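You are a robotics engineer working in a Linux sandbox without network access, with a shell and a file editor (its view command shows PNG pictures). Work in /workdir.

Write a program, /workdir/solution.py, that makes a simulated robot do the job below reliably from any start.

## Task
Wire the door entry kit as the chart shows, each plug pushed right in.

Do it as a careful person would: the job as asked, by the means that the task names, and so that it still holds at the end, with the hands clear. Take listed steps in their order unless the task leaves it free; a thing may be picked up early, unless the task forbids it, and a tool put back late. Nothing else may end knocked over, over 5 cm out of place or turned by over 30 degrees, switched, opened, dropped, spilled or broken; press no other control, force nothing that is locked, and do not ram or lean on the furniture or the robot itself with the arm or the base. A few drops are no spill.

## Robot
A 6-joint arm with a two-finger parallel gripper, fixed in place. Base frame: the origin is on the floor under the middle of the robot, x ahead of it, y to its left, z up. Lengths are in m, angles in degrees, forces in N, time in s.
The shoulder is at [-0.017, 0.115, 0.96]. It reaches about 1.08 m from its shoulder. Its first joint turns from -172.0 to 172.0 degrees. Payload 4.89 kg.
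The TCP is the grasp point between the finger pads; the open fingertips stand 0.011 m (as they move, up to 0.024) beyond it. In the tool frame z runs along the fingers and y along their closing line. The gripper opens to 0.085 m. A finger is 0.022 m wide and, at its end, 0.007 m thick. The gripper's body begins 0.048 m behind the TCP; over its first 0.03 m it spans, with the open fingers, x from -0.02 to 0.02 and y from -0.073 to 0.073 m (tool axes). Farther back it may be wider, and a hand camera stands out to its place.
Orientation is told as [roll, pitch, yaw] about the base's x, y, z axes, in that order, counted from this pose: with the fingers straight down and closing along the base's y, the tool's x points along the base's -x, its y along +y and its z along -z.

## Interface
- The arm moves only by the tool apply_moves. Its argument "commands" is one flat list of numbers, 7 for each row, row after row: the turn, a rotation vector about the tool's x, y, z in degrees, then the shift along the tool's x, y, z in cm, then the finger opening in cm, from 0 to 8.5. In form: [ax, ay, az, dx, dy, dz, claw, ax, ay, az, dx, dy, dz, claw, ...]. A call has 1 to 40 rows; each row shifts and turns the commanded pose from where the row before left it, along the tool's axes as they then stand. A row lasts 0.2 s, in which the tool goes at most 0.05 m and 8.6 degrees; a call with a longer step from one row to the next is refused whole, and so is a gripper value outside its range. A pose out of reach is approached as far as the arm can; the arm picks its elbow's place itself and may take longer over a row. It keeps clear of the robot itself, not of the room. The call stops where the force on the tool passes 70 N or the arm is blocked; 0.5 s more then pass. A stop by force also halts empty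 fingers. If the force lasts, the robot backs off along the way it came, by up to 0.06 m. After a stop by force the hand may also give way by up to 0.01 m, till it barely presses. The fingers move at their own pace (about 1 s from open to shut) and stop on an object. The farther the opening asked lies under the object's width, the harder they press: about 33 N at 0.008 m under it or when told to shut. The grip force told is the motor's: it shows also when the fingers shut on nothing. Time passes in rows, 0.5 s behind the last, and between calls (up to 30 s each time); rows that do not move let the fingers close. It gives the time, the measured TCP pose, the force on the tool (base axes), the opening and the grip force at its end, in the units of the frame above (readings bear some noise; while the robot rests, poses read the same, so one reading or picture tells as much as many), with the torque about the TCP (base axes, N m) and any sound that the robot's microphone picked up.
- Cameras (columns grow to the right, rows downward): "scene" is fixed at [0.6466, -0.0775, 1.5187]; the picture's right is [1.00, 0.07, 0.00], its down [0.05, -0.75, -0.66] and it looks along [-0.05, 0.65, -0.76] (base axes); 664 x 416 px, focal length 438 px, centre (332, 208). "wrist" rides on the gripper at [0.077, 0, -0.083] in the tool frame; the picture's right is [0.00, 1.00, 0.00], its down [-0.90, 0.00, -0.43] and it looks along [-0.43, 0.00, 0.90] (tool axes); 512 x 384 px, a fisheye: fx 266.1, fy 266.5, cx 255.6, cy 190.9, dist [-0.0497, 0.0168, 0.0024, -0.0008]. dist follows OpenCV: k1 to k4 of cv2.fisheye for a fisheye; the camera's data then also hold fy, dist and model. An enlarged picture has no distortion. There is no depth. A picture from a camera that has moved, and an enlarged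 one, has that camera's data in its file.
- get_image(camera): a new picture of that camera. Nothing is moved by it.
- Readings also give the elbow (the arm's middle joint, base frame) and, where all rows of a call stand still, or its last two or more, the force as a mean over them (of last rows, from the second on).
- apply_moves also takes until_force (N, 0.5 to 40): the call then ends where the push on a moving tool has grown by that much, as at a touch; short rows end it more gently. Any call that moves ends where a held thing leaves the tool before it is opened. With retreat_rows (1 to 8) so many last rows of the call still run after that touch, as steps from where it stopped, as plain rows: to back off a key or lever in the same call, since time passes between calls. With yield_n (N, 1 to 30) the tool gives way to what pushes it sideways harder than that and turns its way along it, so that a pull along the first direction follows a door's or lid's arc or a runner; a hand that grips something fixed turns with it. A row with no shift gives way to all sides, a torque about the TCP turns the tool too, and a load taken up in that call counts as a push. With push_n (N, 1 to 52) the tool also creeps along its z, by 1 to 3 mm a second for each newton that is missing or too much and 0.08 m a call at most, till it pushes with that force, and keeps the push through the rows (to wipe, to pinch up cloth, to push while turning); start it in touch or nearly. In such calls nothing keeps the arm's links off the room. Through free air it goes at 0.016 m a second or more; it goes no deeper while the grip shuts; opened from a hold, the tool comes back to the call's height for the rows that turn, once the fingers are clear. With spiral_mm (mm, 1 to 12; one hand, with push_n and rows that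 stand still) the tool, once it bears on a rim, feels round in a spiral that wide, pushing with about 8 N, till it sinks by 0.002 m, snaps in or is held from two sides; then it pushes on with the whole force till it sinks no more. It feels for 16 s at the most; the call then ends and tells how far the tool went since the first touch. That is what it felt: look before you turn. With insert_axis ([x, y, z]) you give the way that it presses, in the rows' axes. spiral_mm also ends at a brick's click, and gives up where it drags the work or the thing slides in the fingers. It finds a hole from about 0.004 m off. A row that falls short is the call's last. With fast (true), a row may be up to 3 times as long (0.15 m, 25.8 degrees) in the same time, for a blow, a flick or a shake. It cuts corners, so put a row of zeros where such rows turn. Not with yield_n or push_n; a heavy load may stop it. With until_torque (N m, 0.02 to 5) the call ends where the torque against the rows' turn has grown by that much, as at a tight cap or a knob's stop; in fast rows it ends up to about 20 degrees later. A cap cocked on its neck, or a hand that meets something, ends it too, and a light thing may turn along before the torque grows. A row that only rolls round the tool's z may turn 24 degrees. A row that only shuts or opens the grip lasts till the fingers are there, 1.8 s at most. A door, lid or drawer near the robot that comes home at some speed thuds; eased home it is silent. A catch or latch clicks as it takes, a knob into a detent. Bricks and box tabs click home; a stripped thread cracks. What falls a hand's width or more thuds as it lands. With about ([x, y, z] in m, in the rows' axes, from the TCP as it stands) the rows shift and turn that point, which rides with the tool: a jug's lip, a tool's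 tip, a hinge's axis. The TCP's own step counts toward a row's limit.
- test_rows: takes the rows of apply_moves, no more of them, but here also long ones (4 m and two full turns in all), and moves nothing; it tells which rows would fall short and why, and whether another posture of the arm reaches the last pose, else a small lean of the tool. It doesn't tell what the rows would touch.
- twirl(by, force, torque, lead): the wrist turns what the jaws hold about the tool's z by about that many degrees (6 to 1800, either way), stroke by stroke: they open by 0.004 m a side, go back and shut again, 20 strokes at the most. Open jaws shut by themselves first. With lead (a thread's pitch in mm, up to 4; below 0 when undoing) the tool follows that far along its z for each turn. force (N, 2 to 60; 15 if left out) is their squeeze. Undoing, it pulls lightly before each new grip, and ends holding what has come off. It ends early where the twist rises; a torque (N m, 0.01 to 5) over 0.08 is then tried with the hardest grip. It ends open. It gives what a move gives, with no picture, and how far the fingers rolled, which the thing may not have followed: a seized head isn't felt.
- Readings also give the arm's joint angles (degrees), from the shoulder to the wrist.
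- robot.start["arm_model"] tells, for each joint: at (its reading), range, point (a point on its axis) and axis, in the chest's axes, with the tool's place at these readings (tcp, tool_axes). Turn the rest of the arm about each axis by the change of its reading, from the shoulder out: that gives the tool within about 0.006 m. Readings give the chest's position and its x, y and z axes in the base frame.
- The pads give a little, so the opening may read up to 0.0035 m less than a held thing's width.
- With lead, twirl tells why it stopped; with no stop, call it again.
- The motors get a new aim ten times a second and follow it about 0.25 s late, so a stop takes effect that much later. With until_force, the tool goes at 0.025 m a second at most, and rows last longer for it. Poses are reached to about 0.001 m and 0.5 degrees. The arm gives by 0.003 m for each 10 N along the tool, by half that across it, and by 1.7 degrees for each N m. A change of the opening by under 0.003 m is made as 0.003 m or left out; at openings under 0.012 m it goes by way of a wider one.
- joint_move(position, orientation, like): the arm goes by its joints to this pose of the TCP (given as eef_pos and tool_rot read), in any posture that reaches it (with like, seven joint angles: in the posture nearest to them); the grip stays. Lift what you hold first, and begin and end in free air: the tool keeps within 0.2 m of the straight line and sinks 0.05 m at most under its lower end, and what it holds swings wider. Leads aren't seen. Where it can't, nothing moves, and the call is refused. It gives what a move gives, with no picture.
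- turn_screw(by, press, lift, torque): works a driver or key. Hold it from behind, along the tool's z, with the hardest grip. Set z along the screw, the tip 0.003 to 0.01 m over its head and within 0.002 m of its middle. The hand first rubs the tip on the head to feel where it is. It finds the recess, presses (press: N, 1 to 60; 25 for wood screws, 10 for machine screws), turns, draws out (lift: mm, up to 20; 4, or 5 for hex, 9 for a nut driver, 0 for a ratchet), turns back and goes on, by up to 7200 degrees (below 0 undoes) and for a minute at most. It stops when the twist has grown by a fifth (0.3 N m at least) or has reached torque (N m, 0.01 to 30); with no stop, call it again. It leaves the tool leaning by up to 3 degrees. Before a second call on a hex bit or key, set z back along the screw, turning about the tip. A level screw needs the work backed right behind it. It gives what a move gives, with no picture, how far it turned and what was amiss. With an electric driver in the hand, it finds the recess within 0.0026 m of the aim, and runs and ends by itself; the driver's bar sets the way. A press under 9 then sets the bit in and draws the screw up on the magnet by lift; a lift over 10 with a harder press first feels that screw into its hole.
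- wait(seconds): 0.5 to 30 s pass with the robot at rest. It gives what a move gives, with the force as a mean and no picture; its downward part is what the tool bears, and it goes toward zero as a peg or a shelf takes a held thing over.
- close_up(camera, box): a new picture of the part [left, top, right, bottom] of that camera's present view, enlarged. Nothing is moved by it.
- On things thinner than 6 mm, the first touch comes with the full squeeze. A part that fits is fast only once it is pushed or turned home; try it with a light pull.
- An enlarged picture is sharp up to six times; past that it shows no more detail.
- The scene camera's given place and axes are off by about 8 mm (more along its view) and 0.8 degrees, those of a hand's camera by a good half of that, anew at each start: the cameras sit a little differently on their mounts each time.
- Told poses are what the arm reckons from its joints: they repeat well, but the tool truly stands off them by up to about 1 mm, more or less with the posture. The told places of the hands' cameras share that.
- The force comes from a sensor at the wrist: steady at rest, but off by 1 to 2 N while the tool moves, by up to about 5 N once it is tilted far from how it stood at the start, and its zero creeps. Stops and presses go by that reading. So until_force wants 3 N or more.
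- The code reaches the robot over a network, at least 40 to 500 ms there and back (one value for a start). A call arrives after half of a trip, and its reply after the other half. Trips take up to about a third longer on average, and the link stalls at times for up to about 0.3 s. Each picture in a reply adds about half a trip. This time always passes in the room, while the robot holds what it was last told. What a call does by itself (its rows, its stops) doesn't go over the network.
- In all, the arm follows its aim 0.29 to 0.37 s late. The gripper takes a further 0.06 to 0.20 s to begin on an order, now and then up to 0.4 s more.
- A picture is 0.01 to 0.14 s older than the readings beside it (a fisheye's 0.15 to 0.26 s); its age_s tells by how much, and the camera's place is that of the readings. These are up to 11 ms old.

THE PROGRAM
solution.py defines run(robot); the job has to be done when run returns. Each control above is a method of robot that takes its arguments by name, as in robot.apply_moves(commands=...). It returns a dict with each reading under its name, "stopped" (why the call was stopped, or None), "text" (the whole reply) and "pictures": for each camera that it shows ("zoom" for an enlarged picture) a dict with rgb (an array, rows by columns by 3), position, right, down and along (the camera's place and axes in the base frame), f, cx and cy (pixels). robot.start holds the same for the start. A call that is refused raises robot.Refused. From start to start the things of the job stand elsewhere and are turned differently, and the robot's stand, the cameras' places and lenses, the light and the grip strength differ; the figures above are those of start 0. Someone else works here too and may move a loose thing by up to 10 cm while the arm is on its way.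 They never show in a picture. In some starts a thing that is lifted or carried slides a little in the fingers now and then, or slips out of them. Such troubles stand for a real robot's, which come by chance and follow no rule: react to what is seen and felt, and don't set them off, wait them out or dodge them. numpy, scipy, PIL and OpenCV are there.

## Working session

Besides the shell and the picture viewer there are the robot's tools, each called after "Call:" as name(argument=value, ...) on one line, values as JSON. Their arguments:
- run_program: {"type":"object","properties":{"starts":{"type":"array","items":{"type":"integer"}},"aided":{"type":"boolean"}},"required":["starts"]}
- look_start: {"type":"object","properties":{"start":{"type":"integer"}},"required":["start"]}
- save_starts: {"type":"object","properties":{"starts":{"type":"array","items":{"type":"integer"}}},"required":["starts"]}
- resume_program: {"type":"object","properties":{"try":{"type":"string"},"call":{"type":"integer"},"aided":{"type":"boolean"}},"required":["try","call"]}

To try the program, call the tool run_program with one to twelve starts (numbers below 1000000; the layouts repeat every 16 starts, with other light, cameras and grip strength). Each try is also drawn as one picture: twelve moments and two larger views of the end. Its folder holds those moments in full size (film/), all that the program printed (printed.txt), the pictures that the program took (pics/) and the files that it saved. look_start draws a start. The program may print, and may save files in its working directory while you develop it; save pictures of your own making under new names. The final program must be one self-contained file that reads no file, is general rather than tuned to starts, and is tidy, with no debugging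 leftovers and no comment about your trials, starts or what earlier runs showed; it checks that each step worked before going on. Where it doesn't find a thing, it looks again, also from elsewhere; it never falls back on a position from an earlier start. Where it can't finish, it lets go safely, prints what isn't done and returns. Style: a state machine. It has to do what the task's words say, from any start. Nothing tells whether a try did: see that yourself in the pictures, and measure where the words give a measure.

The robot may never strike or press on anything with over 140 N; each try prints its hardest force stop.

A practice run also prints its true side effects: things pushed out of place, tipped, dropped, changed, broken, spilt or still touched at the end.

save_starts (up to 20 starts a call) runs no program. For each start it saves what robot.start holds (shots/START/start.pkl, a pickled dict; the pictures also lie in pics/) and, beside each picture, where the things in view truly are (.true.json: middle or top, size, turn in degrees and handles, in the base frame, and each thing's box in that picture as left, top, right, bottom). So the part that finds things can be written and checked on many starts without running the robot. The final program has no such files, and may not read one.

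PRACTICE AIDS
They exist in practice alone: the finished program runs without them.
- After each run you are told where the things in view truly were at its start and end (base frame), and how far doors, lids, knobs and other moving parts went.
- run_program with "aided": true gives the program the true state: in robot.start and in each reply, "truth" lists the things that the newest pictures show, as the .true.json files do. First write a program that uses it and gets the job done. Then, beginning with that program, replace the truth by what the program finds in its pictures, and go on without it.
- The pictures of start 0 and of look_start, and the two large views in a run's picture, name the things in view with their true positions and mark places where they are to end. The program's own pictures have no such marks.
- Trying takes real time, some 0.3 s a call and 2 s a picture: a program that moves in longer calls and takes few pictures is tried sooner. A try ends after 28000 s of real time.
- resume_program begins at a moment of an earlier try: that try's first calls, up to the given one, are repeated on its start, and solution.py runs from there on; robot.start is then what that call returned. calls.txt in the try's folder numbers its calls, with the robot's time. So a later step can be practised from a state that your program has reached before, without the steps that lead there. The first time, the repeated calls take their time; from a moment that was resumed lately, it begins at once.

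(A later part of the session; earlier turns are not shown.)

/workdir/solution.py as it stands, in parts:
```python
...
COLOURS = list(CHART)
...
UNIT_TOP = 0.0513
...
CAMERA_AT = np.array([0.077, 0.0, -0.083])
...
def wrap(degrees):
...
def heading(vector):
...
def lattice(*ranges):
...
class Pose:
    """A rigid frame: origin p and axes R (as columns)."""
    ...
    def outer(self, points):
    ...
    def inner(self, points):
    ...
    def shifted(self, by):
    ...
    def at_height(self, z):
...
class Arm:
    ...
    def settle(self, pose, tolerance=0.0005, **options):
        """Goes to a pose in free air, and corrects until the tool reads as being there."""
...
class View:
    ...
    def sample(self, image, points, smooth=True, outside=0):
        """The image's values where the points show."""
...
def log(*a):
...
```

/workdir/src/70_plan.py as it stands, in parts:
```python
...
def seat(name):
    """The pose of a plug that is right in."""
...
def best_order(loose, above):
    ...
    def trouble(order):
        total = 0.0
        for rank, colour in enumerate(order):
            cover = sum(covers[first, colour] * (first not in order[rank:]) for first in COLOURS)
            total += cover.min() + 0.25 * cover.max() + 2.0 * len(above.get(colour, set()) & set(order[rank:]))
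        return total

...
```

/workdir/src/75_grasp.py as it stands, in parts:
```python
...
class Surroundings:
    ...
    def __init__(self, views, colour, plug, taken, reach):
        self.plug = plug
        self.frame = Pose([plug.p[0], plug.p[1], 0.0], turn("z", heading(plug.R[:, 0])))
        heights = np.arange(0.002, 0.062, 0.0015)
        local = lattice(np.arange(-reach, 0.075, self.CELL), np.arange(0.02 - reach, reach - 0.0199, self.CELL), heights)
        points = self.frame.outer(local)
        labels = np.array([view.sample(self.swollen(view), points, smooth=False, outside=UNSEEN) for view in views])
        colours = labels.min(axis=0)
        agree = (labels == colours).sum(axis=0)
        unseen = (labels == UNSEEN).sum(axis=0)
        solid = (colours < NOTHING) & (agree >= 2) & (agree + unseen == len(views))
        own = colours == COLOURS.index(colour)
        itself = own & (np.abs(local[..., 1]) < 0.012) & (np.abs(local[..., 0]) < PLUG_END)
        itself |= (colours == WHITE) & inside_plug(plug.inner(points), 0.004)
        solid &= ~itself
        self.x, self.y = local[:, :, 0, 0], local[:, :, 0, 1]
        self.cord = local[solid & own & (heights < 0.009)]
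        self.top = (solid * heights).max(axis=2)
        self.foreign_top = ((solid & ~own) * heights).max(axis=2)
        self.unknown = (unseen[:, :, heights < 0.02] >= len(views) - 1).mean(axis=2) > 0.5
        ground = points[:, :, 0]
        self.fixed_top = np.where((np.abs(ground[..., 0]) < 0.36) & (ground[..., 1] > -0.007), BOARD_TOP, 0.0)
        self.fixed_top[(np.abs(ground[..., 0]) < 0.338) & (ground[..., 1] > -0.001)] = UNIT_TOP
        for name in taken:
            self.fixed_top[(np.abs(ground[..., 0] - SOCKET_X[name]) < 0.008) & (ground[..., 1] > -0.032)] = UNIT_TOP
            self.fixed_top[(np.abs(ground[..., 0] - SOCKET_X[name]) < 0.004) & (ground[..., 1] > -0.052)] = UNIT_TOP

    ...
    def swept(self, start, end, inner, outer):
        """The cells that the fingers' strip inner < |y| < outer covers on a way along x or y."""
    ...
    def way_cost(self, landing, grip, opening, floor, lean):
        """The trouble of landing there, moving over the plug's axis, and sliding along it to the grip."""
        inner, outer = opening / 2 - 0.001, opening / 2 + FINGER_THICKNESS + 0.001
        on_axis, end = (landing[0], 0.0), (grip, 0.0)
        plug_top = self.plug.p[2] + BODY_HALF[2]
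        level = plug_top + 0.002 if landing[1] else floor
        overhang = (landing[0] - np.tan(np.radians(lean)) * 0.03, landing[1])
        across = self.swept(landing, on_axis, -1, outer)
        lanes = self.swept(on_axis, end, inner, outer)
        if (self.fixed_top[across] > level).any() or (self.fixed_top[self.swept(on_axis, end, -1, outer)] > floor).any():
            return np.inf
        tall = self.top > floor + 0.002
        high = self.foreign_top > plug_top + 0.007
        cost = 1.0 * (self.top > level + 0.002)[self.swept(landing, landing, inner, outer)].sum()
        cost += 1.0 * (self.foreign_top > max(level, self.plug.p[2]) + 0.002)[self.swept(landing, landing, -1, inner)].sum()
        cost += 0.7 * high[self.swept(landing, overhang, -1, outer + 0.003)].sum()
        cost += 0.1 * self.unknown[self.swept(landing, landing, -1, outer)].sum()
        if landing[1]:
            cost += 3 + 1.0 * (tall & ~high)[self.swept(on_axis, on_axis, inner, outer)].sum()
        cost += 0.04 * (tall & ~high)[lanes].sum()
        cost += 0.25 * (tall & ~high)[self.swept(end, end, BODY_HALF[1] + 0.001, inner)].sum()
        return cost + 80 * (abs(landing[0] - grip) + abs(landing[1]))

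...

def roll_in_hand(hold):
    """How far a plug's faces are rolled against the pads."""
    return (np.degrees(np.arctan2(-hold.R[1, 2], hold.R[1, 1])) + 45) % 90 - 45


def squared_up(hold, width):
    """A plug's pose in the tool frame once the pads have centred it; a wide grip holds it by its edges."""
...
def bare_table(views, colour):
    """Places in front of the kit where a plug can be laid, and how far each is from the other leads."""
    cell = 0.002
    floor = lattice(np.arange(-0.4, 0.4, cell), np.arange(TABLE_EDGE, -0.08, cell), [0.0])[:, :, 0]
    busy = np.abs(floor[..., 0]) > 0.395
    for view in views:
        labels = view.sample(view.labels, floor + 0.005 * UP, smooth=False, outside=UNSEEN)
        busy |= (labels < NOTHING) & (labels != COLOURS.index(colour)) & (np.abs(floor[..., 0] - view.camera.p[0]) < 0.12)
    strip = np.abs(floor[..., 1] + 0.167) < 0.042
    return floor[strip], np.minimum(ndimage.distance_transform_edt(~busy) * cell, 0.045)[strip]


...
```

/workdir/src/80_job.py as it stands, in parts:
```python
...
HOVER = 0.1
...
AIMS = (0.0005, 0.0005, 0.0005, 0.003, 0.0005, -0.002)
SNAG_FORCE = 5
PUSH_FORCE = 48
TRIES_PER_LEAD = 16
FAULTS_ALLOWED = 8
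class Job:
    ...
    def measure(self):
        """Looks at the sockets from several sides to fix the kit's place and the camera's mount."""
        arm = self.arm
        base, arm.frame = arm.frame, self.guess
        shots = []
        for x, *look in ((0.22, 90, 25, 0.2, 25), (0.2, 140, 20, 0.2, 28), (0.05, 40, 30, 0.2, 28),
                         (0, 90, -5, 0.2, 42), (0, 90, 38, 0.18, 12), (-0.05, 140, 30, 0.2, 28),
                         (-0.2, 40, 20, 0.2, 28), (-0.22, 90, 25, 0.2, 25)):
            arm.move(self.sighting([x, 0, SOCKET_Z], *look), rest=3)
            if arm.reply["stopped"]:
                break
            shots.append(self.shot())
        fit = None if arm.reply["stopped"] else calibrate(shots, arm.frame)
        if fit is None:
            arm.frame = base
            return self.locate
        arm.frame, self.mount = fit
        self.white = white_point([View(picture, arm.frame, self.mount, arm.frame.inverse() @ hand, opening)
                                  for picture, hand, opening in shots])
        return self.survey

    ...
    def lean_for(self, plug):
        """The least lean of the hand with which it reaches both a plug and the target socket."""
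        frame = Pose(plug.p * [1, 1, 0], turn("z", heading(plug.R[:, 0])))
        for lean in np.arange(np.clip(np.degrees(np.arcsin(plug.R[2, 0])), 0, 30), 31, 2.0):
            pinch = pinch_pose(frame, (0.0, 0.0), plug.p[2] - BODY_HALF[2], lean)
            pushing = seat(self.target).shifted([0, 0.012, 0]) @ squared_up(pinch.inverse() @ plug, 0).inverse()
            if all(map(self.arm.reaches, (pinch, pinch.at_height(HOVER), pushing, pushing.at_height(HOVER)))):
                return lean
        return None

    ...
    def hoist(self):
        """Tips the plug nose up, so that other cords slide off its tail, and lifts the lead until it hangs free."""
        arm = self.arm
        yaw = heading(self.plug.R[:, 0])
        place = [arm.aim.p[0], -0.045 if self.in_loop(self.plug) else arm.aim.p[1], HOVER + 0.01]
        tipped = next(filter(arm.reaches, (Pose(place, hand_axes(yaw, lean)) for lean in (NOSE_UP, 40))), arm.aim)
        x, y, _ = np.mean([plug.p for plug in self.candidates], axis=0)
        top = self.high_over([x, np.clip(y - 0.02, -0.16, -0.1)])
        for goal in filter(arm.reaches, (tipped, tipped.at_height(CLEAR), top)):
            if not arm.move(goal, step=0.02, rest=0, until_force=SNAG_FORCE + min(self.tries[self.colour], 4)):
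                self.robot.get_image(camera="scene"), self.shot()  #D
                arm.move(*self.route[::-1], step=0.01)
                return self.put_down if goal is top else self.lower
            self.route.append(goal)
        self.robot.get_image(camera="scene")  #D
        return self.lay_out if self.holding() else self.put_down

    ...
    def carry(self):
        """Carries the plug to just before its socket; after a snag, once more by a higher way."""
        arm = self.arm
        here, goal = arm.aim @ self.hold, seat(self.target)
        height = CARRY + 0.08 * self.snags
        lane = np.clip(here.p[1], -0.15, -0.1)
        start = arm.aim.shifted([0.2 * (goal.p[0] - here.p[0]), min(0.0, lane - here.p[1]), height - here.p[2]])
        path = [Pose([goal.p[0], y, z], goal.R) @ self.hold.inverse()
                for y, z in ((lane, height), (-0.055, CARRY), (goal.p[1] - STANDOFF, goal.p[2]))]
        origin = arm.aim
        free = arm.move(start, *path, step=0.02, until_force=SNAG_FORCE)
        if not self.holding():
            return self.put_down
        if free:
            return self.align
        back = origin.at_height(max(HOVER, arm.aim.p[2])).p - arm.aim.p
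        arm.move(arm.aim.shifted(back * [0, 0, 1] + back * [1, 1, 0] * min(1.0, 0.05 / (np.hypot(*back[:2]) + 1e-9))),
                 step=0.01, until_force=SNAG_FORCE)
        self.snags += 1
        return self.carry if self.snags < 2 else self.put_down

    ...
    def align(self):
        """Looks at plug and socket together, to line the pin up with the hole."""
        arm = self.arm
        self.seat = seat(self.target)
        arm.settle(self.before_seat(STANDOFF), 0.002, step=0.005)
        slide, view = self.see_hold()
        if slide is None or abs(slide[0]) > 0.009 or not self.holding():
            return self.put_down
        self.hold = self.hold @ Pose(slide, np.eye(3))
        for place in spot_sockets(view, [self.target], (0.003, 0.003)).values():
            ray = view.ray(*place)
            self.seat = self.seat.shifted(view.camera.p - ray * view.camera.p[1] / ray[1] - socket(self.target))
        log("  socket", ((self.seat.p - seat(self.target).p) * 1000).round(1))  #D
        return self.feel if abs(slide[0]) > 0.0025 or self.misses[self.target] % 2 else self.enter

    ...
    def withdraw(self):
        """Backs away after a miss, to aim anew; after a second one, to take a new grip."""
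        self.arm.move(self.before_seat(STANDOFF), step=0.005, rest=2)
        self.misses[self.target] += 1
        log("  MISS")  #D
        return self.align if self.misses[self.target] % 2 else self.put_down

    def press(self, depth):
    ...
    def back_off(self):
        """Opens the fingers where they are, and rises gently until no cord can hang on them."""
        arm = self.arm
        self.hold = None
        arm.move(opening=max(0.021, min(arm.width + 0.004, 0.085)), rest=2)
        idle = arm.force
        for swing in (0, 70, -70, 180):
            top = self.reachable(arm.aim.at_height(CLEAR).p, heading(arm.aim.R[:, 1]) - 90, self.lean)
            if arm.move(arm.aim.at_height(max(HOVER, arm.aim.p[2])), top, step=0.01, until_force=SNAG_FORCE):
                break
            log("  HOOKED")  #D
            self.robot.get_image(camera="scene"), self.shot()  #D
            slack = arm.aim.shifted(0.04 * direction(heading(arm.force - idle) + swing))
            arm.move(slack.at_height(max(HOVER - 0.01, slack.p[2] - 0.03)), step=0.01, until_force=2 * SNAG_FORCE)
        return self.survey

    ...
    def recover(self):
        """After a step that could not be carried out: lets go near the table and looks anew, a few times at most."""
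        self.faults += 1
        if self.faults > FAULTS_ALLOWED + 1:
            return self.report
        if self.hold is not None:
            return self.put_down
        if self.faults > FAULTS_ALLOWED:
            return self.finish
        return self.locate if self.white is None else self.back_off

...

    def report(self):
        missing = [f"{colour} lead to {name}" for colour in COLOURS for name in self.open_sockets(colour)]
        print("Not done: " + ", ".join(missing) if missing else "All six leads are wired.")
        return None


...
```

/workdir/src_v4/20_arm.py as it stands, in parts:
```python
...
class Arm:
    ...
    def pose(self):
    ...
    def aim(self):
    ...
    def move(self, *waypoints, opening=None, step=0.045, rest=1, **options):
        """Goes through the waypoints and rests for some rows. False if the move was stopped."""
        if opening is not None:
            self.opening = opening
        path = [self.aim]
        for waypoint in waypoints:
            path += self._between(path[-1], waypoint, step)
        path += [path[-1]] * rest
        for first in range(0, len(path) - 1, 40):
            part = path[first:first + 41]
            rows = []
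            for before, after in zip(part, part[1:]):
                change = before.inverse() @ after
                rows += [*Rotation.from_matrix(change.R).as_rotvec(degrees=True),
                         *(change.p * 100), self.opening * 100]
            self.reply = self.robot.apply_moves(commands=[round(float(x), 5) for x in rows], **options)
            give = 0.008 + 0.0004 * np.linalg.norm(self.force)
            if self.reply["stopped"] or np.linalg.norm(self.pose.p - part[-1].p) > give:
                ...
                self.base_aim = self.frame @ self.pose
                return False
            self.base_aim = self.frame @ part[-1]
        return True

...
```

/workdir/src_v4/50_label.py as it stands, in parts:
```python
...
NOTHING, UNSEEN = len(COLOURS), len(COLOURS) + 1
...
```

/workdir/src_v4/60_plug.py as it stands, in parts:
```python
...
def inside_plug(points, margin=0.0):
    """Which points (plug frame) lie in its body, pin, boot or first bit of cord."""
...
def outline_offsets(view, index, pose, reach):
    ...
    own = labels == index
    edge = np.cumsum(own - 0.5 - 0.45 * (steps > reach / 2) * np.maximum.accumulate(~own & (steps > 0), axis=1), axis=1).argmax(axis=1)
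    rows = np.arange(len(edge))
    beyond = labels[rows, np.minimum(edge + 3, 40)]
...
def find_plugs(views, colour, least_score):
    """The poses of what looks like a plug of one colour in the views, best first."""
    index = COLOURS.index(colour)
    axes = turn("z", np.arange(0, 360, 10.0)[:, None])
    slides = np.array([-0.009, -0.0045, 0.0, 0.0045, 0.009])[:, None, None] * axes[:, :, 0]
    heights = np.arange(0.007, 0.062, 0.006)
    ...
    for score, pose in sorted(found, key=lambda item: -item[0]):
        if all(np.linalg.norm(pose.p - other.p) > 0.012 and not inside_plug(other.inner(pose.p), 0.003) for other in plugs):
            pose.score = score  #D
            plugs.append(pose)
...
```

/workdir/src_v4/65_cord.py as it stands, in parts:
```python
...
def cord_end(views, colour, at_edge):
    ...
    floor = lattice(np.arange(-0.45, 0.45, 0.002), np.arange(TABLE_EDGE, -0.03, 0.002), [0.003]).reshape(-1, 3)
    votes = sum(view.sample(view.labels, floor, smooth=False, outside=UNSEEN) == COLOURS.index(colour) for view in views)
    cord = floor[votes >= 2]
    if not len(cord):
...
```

View /tmp/m.png

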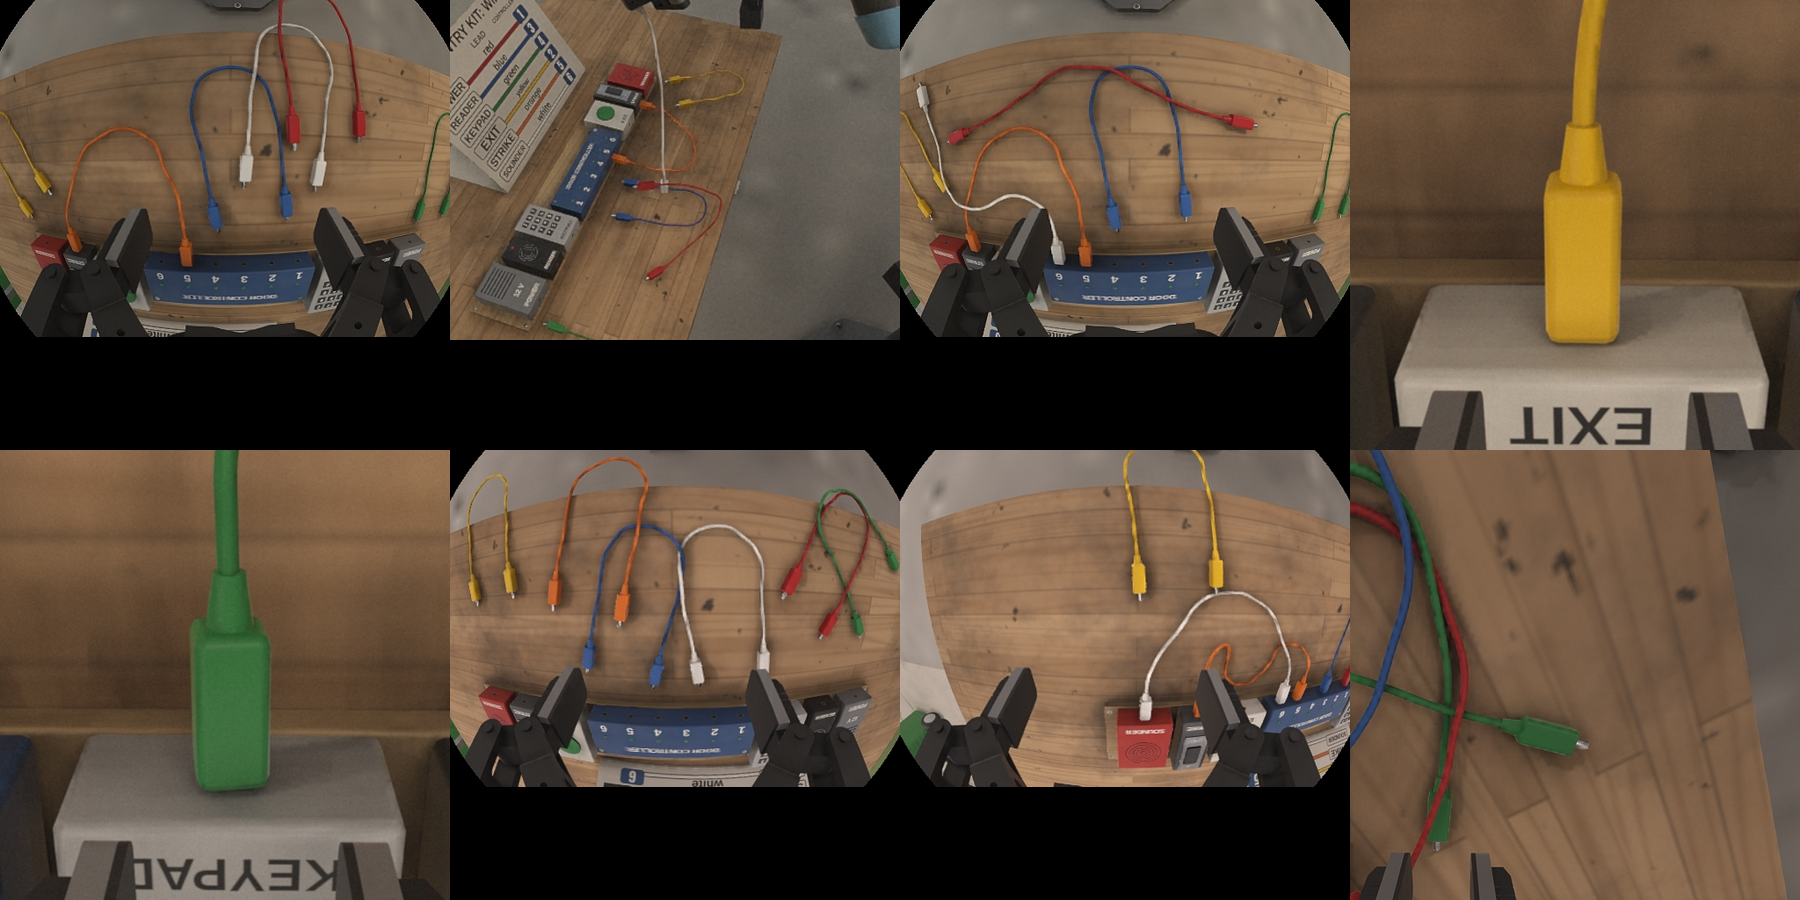

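```bash
cd /workdir && cp -r src src_v5 && cat > /tmp/e.py <<'E'
from dev.ed import sub
J='src/80_job.py'
sub('src/70_plan.py',"+ 2.0 * len(above","+ 3.5 * len(above")
sub(J,'''        yaw = heading(self.plug.R[:, 0])
        place =''','''        yaw = 90 + np.clip(wrap(heading(self.plug.R[:, 0]) - 90), -60, 60)
        place =''')
sub(J,"until_force=SNAG_FORCE + min(self.tries[self.colour], 4)):","until_force=HOIST_FORCE):")
sub(J,"SNAG_FORCE = 5\n","SNAG_FORCE = 5\nHOIST_FORCE = 8\n")
sub(J,'''            if all(map(self.arm.reaches, (pinch, pinch.at_height(HOVER), pushing, pushing.at_height(HOVER)))):
''','''            poses = (pinch, pinch.at_height(HOVER), pushing, pushing.at_height(HOVER))
            if camera_clear(pinch) and all(map(self.arm.reaches, poses)):
''')
sub('src/75_grasp.py','''def roll_in_hand(hold):''','''def camera_clear(hand):
    """Whether the hand's camera stays well in front of the kit or well above it."""
    _, y, z = hand.outer(CAMERA_AT)
    return y < -0.06 or z > UNIT_TOP + 0.04


def roll_in_hand(hold):''')
sub(J,'''        self.seat = seat(self.target)
        arm.settle(''','''        self.seat, self.hold = seat(self.target), squared_up(self.hold, arm.width)
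        arm.settle(''')
E
python3 /tmp/e.py && python3 dev/build.py final && python3 -m pyflakes solution.py; wc -l solution.py; awk 'length>125' solution.py | wc -l; cat src/30_cam.py src/40_kit.py src/50_label.py
```

```text
1527 solution.py
1
# ---------------------------------------------------------------- pictures

class View:
    """A picture and its camera. mount corrects the camera's told place (shift, turn)."""

    def __init__(self, picture, frame=None, mount=np.zeros(6), hand=None, opening=0.085):
        self.picture, self.hand, self.opening = picture, hand, opening
        self.rgb = np.ascontiguousarray(picture["rgb"])
        axes = np.transpose([picture["right"], picture["down"], picture["along"]])
        self.camera = Pose(picture["position"], axes) @ Pose(mount[:3], Rotation.from_rotvec(mount[3:]).as_matrix())
        if frame is not None:
            self.camera = frame.inverse() @ self.camera

    def project(self, points):
        """Pixel places of points; those behind the camera land far outside."""
        lens = self.picture
        local = self.camera.inner(points)
        if lens.get("model") == "fisheye":
            radius = np.hypot(local[..., 0], local[..., 1]) + 1e-12
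            angle = np.arctan2(radius, local[..., 2])
            scale = angle * np.polyval([*lens["dist"][::-1], 1.0], angle ** 2) / radius
            scale = np.where(angle < 1.03, scale, 10 / radius)
        else:
            scale = 1 / np.maximum(local[..., 2], 1e-4)
        return np.stack([lens["cx"] + lens["f"] * scale * local[..., 0],
                         lens["cy"] + lens.get("fy", lens["f"]) * scale * local[..., 1]], axis=-1)

    def ray(self, column, row):
        lens = self.picture
        flat = np.array([(column - lens["cx"]) / lens["f"], (row - lens["cy"]) / lens.get("fy", lens["f"])])
        if lens.get("model") == "fisheye":
            angle = radius = np.linalg.norm(flat) + 1e-12
            for _ in range(5):
                angle = radius / np.polyval([*lens["dist"][::-1], 1.0], angle ** 2)
            flat *= np.tan(angle) / radius
        return self.camera.R @ [*flat, 1.0]

    def sample(self, image, points, smooth=True, outside=0):
        """The image's values where the points show."""
        places = self.project(points).astype(np.float32)
        flat = places.reshape(-1, 2)
        table = np.pad(flat, ((0, -len(flat) % 256), (0, 0))).reshape(-1, 256, 2)
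        values = cv2.remap(image, table, None, cv2.INTER_LINEAR if smooth else cv2.INTER_NEAREST,
                           borderValue=(outside,) * 4)
        return values.reshape(-1, *image.shape[2:])[:len(flat)].reshape(places.shape[:-1] + image.shape[2:])

    def cover(self, solids):
        """The pixels covered by convex solids, each given by its corners."""
        mask = np.zeros(self.rgb.shape[:2], np.uint8)
        for corners in solids:
            spans = (corners[None] - corners[:, None])[:, :, None] * np.linspace(0, 0.5, 4)[:, None]
            places = self.project((corners[:, None, None] + spans).reshape(-1, 3))
            places = places[np.abs(places - 256).max(axis=1) < 1500]
            if len(places) > 2:
                cv2.fillConvexPoly(mask, cv2.convexHull(places.astype(np.int32)), 1)
        return mask > 0

    def hand_mask(self):
        """The pixels that the gripper covers."""
        gap = self.opening / 2
        tip = FINGER_TIP + 0.0015 - 0.013 * (self.opening / 0.085) ** 3
        parts = [box_corners([-0.02, 0.02], [-0.04, 0.04], [-0.07, -0.046])]
        for side in (np.array([1, 1]), np.array([-1, -1])):
            parts.append(box_corners([-0.013, 0.013], side * [gap - 0.0005, gap + 0.009], [-0.03, tip]))
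            parts.append(box_corners([-0.015, 0.015], side * [gap + 0.003, gap + 0.018], [-0.04, tip - 0.02]))
            parts.append(box_corners([-0.02, 0.02], side * [gap + 0.002, 0.075], [-0.07, tip - 0.04]))
        return self.cover([self.hand.outer(part) for part in parts])


# ---------------------------------------------------------------- finding the kit

def paint_masks(rgb):
    """Soft masks of the blue controller, the green button and the red sounder."""
    image = cv2.GaussianBlur(rgb.astype(np.float32), (0, 0), 0.8) + 4
    dimmest = image.min(axis=2)
    white = np.median(image[dimmest >= np.percentile(dimmest, 98)], axis=0)
    red, green, blue = np.moveaxis(image / white, 2, 0)
    masks = [(blue > 1.4 * red) & (blue > 1.15 * green),
             (green > 1.35 * red) & (green > 1.2 * blue),
             (red > 1.6 * green) & (green < 1.25 * blue) & (red > 1.5 * blue)]
    closed = [cv2.morphologyEx(mask.astype(np.float32), cv2.MORPH_CLOSE, np.ones((5, 5))) for mask in masks]
    return [cv2.GaussianBlur(mask, (0, 0), 1.5) for mask in closed]


def blob_middles(mask):
    solid = cv2.morphologyEx((mask > 0.5).astype(np.uint8), cv2.MORPH_OPEN, np.ones((5, 5)))
    _, _, stats, middles = cv2.connectedComponentsWithStats(solid)
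    return middles[1 + np.argsort(-stats[1:, cv2.CC_STAT_AREA])[:8]]


def paint_pattern():
    """For each paint, points on the kit with weights: plus on the paint, minus beside it."""
    pattern = []
    for (x, y), (half_x, half_y), power in (((0.0, 0.033), (0.113, 0.033), 20),
                                            ((SOCKET_X["EXIT"], 0.055), (0.022, 0.022), 2),
                                            ((SOCKET_X["SOUNDER"], 0.047), (0.035, 0.047), 20)):
        offsets = box_corners(np.arange(-half_x - 0.01, half_x + 0.012, 0.004),
                              np.arange(-half_y + 0.002, half_y + 0.012, 0.004), [0.0])
        on = np.abs(offsets[:, 0] / half_x) ** power + np.abs(offsets[:, 1] / half_y) ** power < 1
        pattern.append((offsets + [x, y, UNIT_TOP], np.where(on, 1 / on.sum(), -0.6 / (~on).sum())))
    for paint, x, half_x in ((0, 0.0, 0.113), (2, SOCKET_X["SOUNDER"], 0.035)):
        face = box_corners(np.arange(x - half_x + 0.002, x + half_x, 0.004), [0.0], np.arange(0.0, UNIT_TOP, 0.004))
        on = face[:, 2] > BOARD_TOP
        points, weights = pattern[paint]
        pattern[paint] = (np.vstack([points, face]),
                          np.concatenate([0.6 * weights, np.where(on, 0.4 / on.sum(), -0.25 / (~on).sum())]))
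    return pattern


def socket(name):
    return np.array([SOCKET_X[name], 0.0, SOCKET_Z])


def kit_pose(values):
    return Pose(values[:3], turn("z", np.degrees(values[3])))


def find_kit(views):
    """The kit's rough frame from its painted tops, or None."""
    pattern = paint_pattern()
    masks = [paint_masks(view.rgb) for view in views]

    def scores(values, chosen, stride=1):
        pose = kit_pose(values)
        return np.array([[views[i].sample(mask, pose.outer(points[::stride])) @ weights[::stride] * stride
                          for mask, (points, weights) in zip(masks[i], pattern)] for i in chosen])

    everyone = range(len(views))
    guesses = []
    for view, (blue, green, red) in zip(views, masks):
        for mask, mark in ((blue, np.array([0.0, 0.028])), (green, np.array([SOCKET_X["EXIT"], 0.055]))):
            apart = np.array([SOCKET_X["SOUNDER"], 0.042]) - mark
            for pair in itertools.product(blob_middles(mask), blob_middles(red)):
                first, second = (ray / max(-ray[2], 1e-3) for ray in (view.ray(*middle) for middle in pair))
                depth = np.linalg.norm(apart) / (np.linalg.norm(second - first) + 1e-9)
                if 0.1 < depth < 1.4:
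                    yaw = heading(second - first) - heading(apart)
                    origin = view.camera.p + depth * first - turn("z", yaw) @ [*mark, UNIT_TOP]
                    guesses.append(np.array([*origin, np.radians(yaw)]))
    guesses.sort(key=lambda guess: -scores(guess, everyone, 3).sum())
    fits = [minimize(lambda values: -scores(values, everyone).sum(), guess, method="Nelder-Mead",
                     options={"initial_simplex": np.vstack([guess, guess + np.diag([0.015, 0.015, 0.02, 0.04])]),
                              "xatol": 5e-4, "fatol": 2e-3}) for guess in guesses[:4]]
    if not fits:
        return None
    best = min(fits, key=lambda fit: fit.fun).x
    log("kit", best.round(3), scores(best, everyone).round(2).tolist())  #D
    return kit_pose(best) if scores(best, everyone).max(axis=0).min() > 0.4 else None


def socket_map(view, centre, reach):
    """How much each spot of the front face near centre looks like a dark hole in a bright ring."""
    cell, rim = 0.00025, 21
    across, upward = (np.arange(-count, count + 1) * cell for count in np.round(np.array(reach) / cell) + rim)
    face = lattice(across, [0.0], upward)[:, 0] + centre
    radius = np.hypot(*np.mgrid[-rim:rim + 1, -rim:rim + 1]) * cell
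    grey = cv2.GaussianBlur(view.sample(view.rgb.mean(axis=2, dtype=np.float32), face), (0, 0), 1.5)
    matches = []
    for wall in (0.03, 0.2, 0.5, 1.2):
        template = np.select([radius < 0.003, radius < 0.004], [0.0, 1.0], wall).astype(np.float32)
        matches.append(cv2.matchTemplate(grey, cv2.GaussianBlur(template, (0, 0), 3.0), cv2.TM_CCOEFF_NORMED))
    return np.max(matches, axis=0), face[rim:-rim, rim:-rim]


def spot_sockets(view, names, reach):
    """Pixel places of the open sockets in a view; all must be off their guess by about the same."""
    free = (~view.hand_mask()).astype(np.uint8)
    around = box_corners([-0.006, 0.006], [0.0], [-0.006, 0.006])
    maps = {}
    for name in names:
        centre = socket(name)
        sight = centre - view.camera.p
        if sight[1] / (sight @ sight) > 1.6 and view.sample(free, centre + around, smooth=False).all():
            maps[name] = socket_map(view, centre, reach)
    if not maps:
        return {}
    together = sum(ndimage.maximum_filter(match.clip(0) ** 2, 7) for match, _ in maps.values())
    peak = np.unravel_index(together.argmax(), together.shape)
    near = np.hypot(*(np.indices(together.shape) - np.reshape(peak, (2, 1, 1)))) < 11
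    found = {}
    for name, (match, face) in maps.items():
        best = (match * near).max()
        if best > 0.72:
            weight = (match * near - best + 0.08).clip(0)
            found[name] = view.project(np.tensordot(weight, face, 2) / weight.sum())
    return found


def calibrate(shots, frame):
    """Fits the kit's frame and the hand camera's mount to sightings of the sockets.

    shots holds (picture, hand pose in the base frame, opening). Gives None if the fit is poor.
    """
    looseness = np.array([0.005] * 3 + [0.008] * 3)

    def misfit(values):
        errors = [View(shot[0], kit_pose(values), values[4:]).project([socket(name) for name in found])
                  - list(found.values()) for shot, found in zip(shots, sightings) if found]
        return np.concatenate([np.vstack(errors).ravel(), 0.3 * values[4:] / looseness])

    for slide in (0.0, 0.025, -0.025):
        values = np.concatenate([frame.outer([slide, 0, 0]), [np.radians(heading(frame.R[:, 0]))], np.zeros(6)])
        for reach in ((0.018, 0.032), (0.012, 0.018), (0.003, 0.003)):
            kit = kit_pose(values)
            sightings = [spot_sockets(View(picture, kit, values[4:], kit.inverse() @ hand, opening), SOCKET_X, reach)
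                         for picture, hand, opening in shots]
            count = sum(map(len, sightings))
            if count < 2.5 * len(shots):
                break
            fit = least_squares(misfit, values, loss="soft_l1", f_scale=0.4, x_scale=0.001)
            values = fit.x
        else:
            errors = np.hypot(*fit.fun[:2 * count].reshape(-1, 2).T)
            log("calib", [len(s) for s in sightings], np.percentile(errors, [50, 90]).round(2), values[:4].round(4), (values[4:] * 1000).round(1))  #D
            if np.mean(errors < 1.2) > 0.85 and len(set().union(*sightings)) >= 10:
                return kit_pose(values), values[4:]
    return None


# ---------------------------------------------------------------- telling the leads by colour

WHITE = COLOURS.index("white")
NOTHING, UNSEEN = len(COLOURS), len(COLOURS) + 1

# Shares of red, green and blue after white balance.
WOOD_SHARES = np.array([0.402, 0.333, 0.265])
LEAD_SHARES = {"red": (0.605, 0.19, 0.205), "blue": (0.19, 0.30, 0.51), "green": (0.23, 0.48, 0.29),
               "yellow": (0.487, 0.395, 0.118), "orange": (0.565, 0.295, 0.14)}
# Boxes of the kit, and the floor beyond the table, that share a lead's colour.
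LOOKALIKES = [("blue", [-0.115, 0.115], [-0.002, 0.3], [0.01, 0.054]),
              ("red", [0.262, 0.338], [-0.002, 0.1], [0.01, 0.054]),
              ("white", [-0.338, -0.115], [-0.002, 0.3], [0.01, 0.054]),
              ("white", [-0.115, 0.338], [-0.002, 0.3], [0.048, 0.054]),
              ("white", [0.115, 0.262], [-0.002, 0.3], [0.01, 0.054]),
              ("white", [-0.7, 0.7], [-0.5, TABLE_EDGE], [-0.001, 0.0])]


def white_point(views):
    """The colour that the camera gives to the exit button's white case."""
    case = box_corners(SOCKET_X["EXIT"] + np.arange(-0.028, 0.029, 0.003), np.arange(0.004, 0.028, 0.003), [UNIT_TOP])
    seen = []
    for view in views:
        free = view.sample((~view.hand_mask()).astype(np.uint8), case, smooth=False) > 0
        if np.linalg.norm(view.camera.p - case[0]) < 0.3:
            seen.append(view.sample(view.rgb, case)[free])
    return np.median(np.vstack(seen), axis=0)


def disc(radius):
    size = 2 * int(round(radius)) + 1
    return cv2.getStructuringElement(cv2.MORPH_ELLIPSE, (size, size))


def label_leads(view, white):
    """For each pixel the index of the lead that shows there, NOTHING or UNSEEN."""
    zoom = np.sqrt(view.picture["f"] / 266)
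    image = cv2.GaussianBlur((view.rgb / white).astype(np.float32), (0, 0), 0.6 * zoom) + 0.004
    light = image.sum(axis=2)
    shares = image / light[..., None]
    hand = view.hand_mask()

    spokes = np.array([LEAD_SHARES[colour] for colour in COLOURS[:WHITE]]) - WOOD_SHARES
    lengths = np.linalg.norm(spokes, axis=1)
    along = (shares - WOOD_SHARES) @ (spokes.T / lengths)
    nearest = along.argmax(axis=2)
    strength = along.max(axis=2) / lengths[nearest]
    needed = np.array([0.45, 0.55, 0.5, 0.6, 0.6])[nearest]
    labels = np.where((strength > needed) & (light > 0.3), nearest, NOTHING).astype(np.uint8)

    warmth = shares[..., 0] - shares[..., 2]
    wood = ((labels == NOTHING) & (warmth > 0.08) & (light > 0.3) & ~hand).astype(np.uint8)
    window = (int(45 * zoom),) * 2
    typical = np.median(image[..., 2][wood > 0]) if wood.any() else 0.4
    ground = (cv2.blur(image[..., 2] * wood, window) + 0.02 * typical) / (cv2.blur(wood.astype(np.float32), window) + 0.02)
    cold = np.isin(labels, [COLOURS.index("blue"), COLOURS.index("green")]).astype(np.uint8)
    fringe = cv2.dilate(cold, disc(2 * zoom)) > 0
    pale = (labels == NOTHING) & (warmth < 0.058) & (image[..., 2] > ground * np.where(fringe, 1.45, 0.85))
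    pale = cv2.morphologyEx(pale.astype(np.uint8), cv2.MORPH_OPEN, np.ones((int(2 * zoom),) * 2, np.uint8))
    bright = (pale & (image[..., 2] > 1.35 * ground)).astype(np.uint8)
    labels[(pale & cv2.dilate(bright, disc(8 * zoom ** 2))) > 0] = WHITE

    table = np.zeros_like(wood)
    _, parts, stats, _ = cv2.connectedComponentsWithStats(cv2.erode(wood, disc(3)))
    large = np.isin(parts, 1 + np.flatnonzero(stats[1:, cv2.CC_STAT_AREA] > 600)).astype(np.uint8)
    if large.any():
        cv2.fillConvexPoly(table, cv2.convexHull(cv2.findNonZero(large)), 1)
    if view.picture.get("model") == "fisheye":
        labels[(cv2.dilate(table, disc(2)) == 0) & (labels == WHITE)] = UNSEEN
    for colour, (left, right), depth, height in LOOKALIKES:
        cuts = np.linspace(left, right, int((right - left) / 0.04) + 2)
        slices = [box_corners(pair, depth, height) for pair in zip(cuts, cuts[1:])]
        labels[view.cover(slices) & (labels == COLOURS.index(colour))] = UNSEEN
    lowest = cv2.erode(labels, disc(2.6 * zoom))
    highest = cv2.dilate(np.where(labels < NOTHING, labels, 0).astype(np.uint8), disc(2.6 * zoom))
    seams = (labels == NOTHING) & (lowest < highest)
    labels[seams | hand | (light < 0.06)] = UNSEEN
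    return labels
python3.13: No module named pyflakes
```

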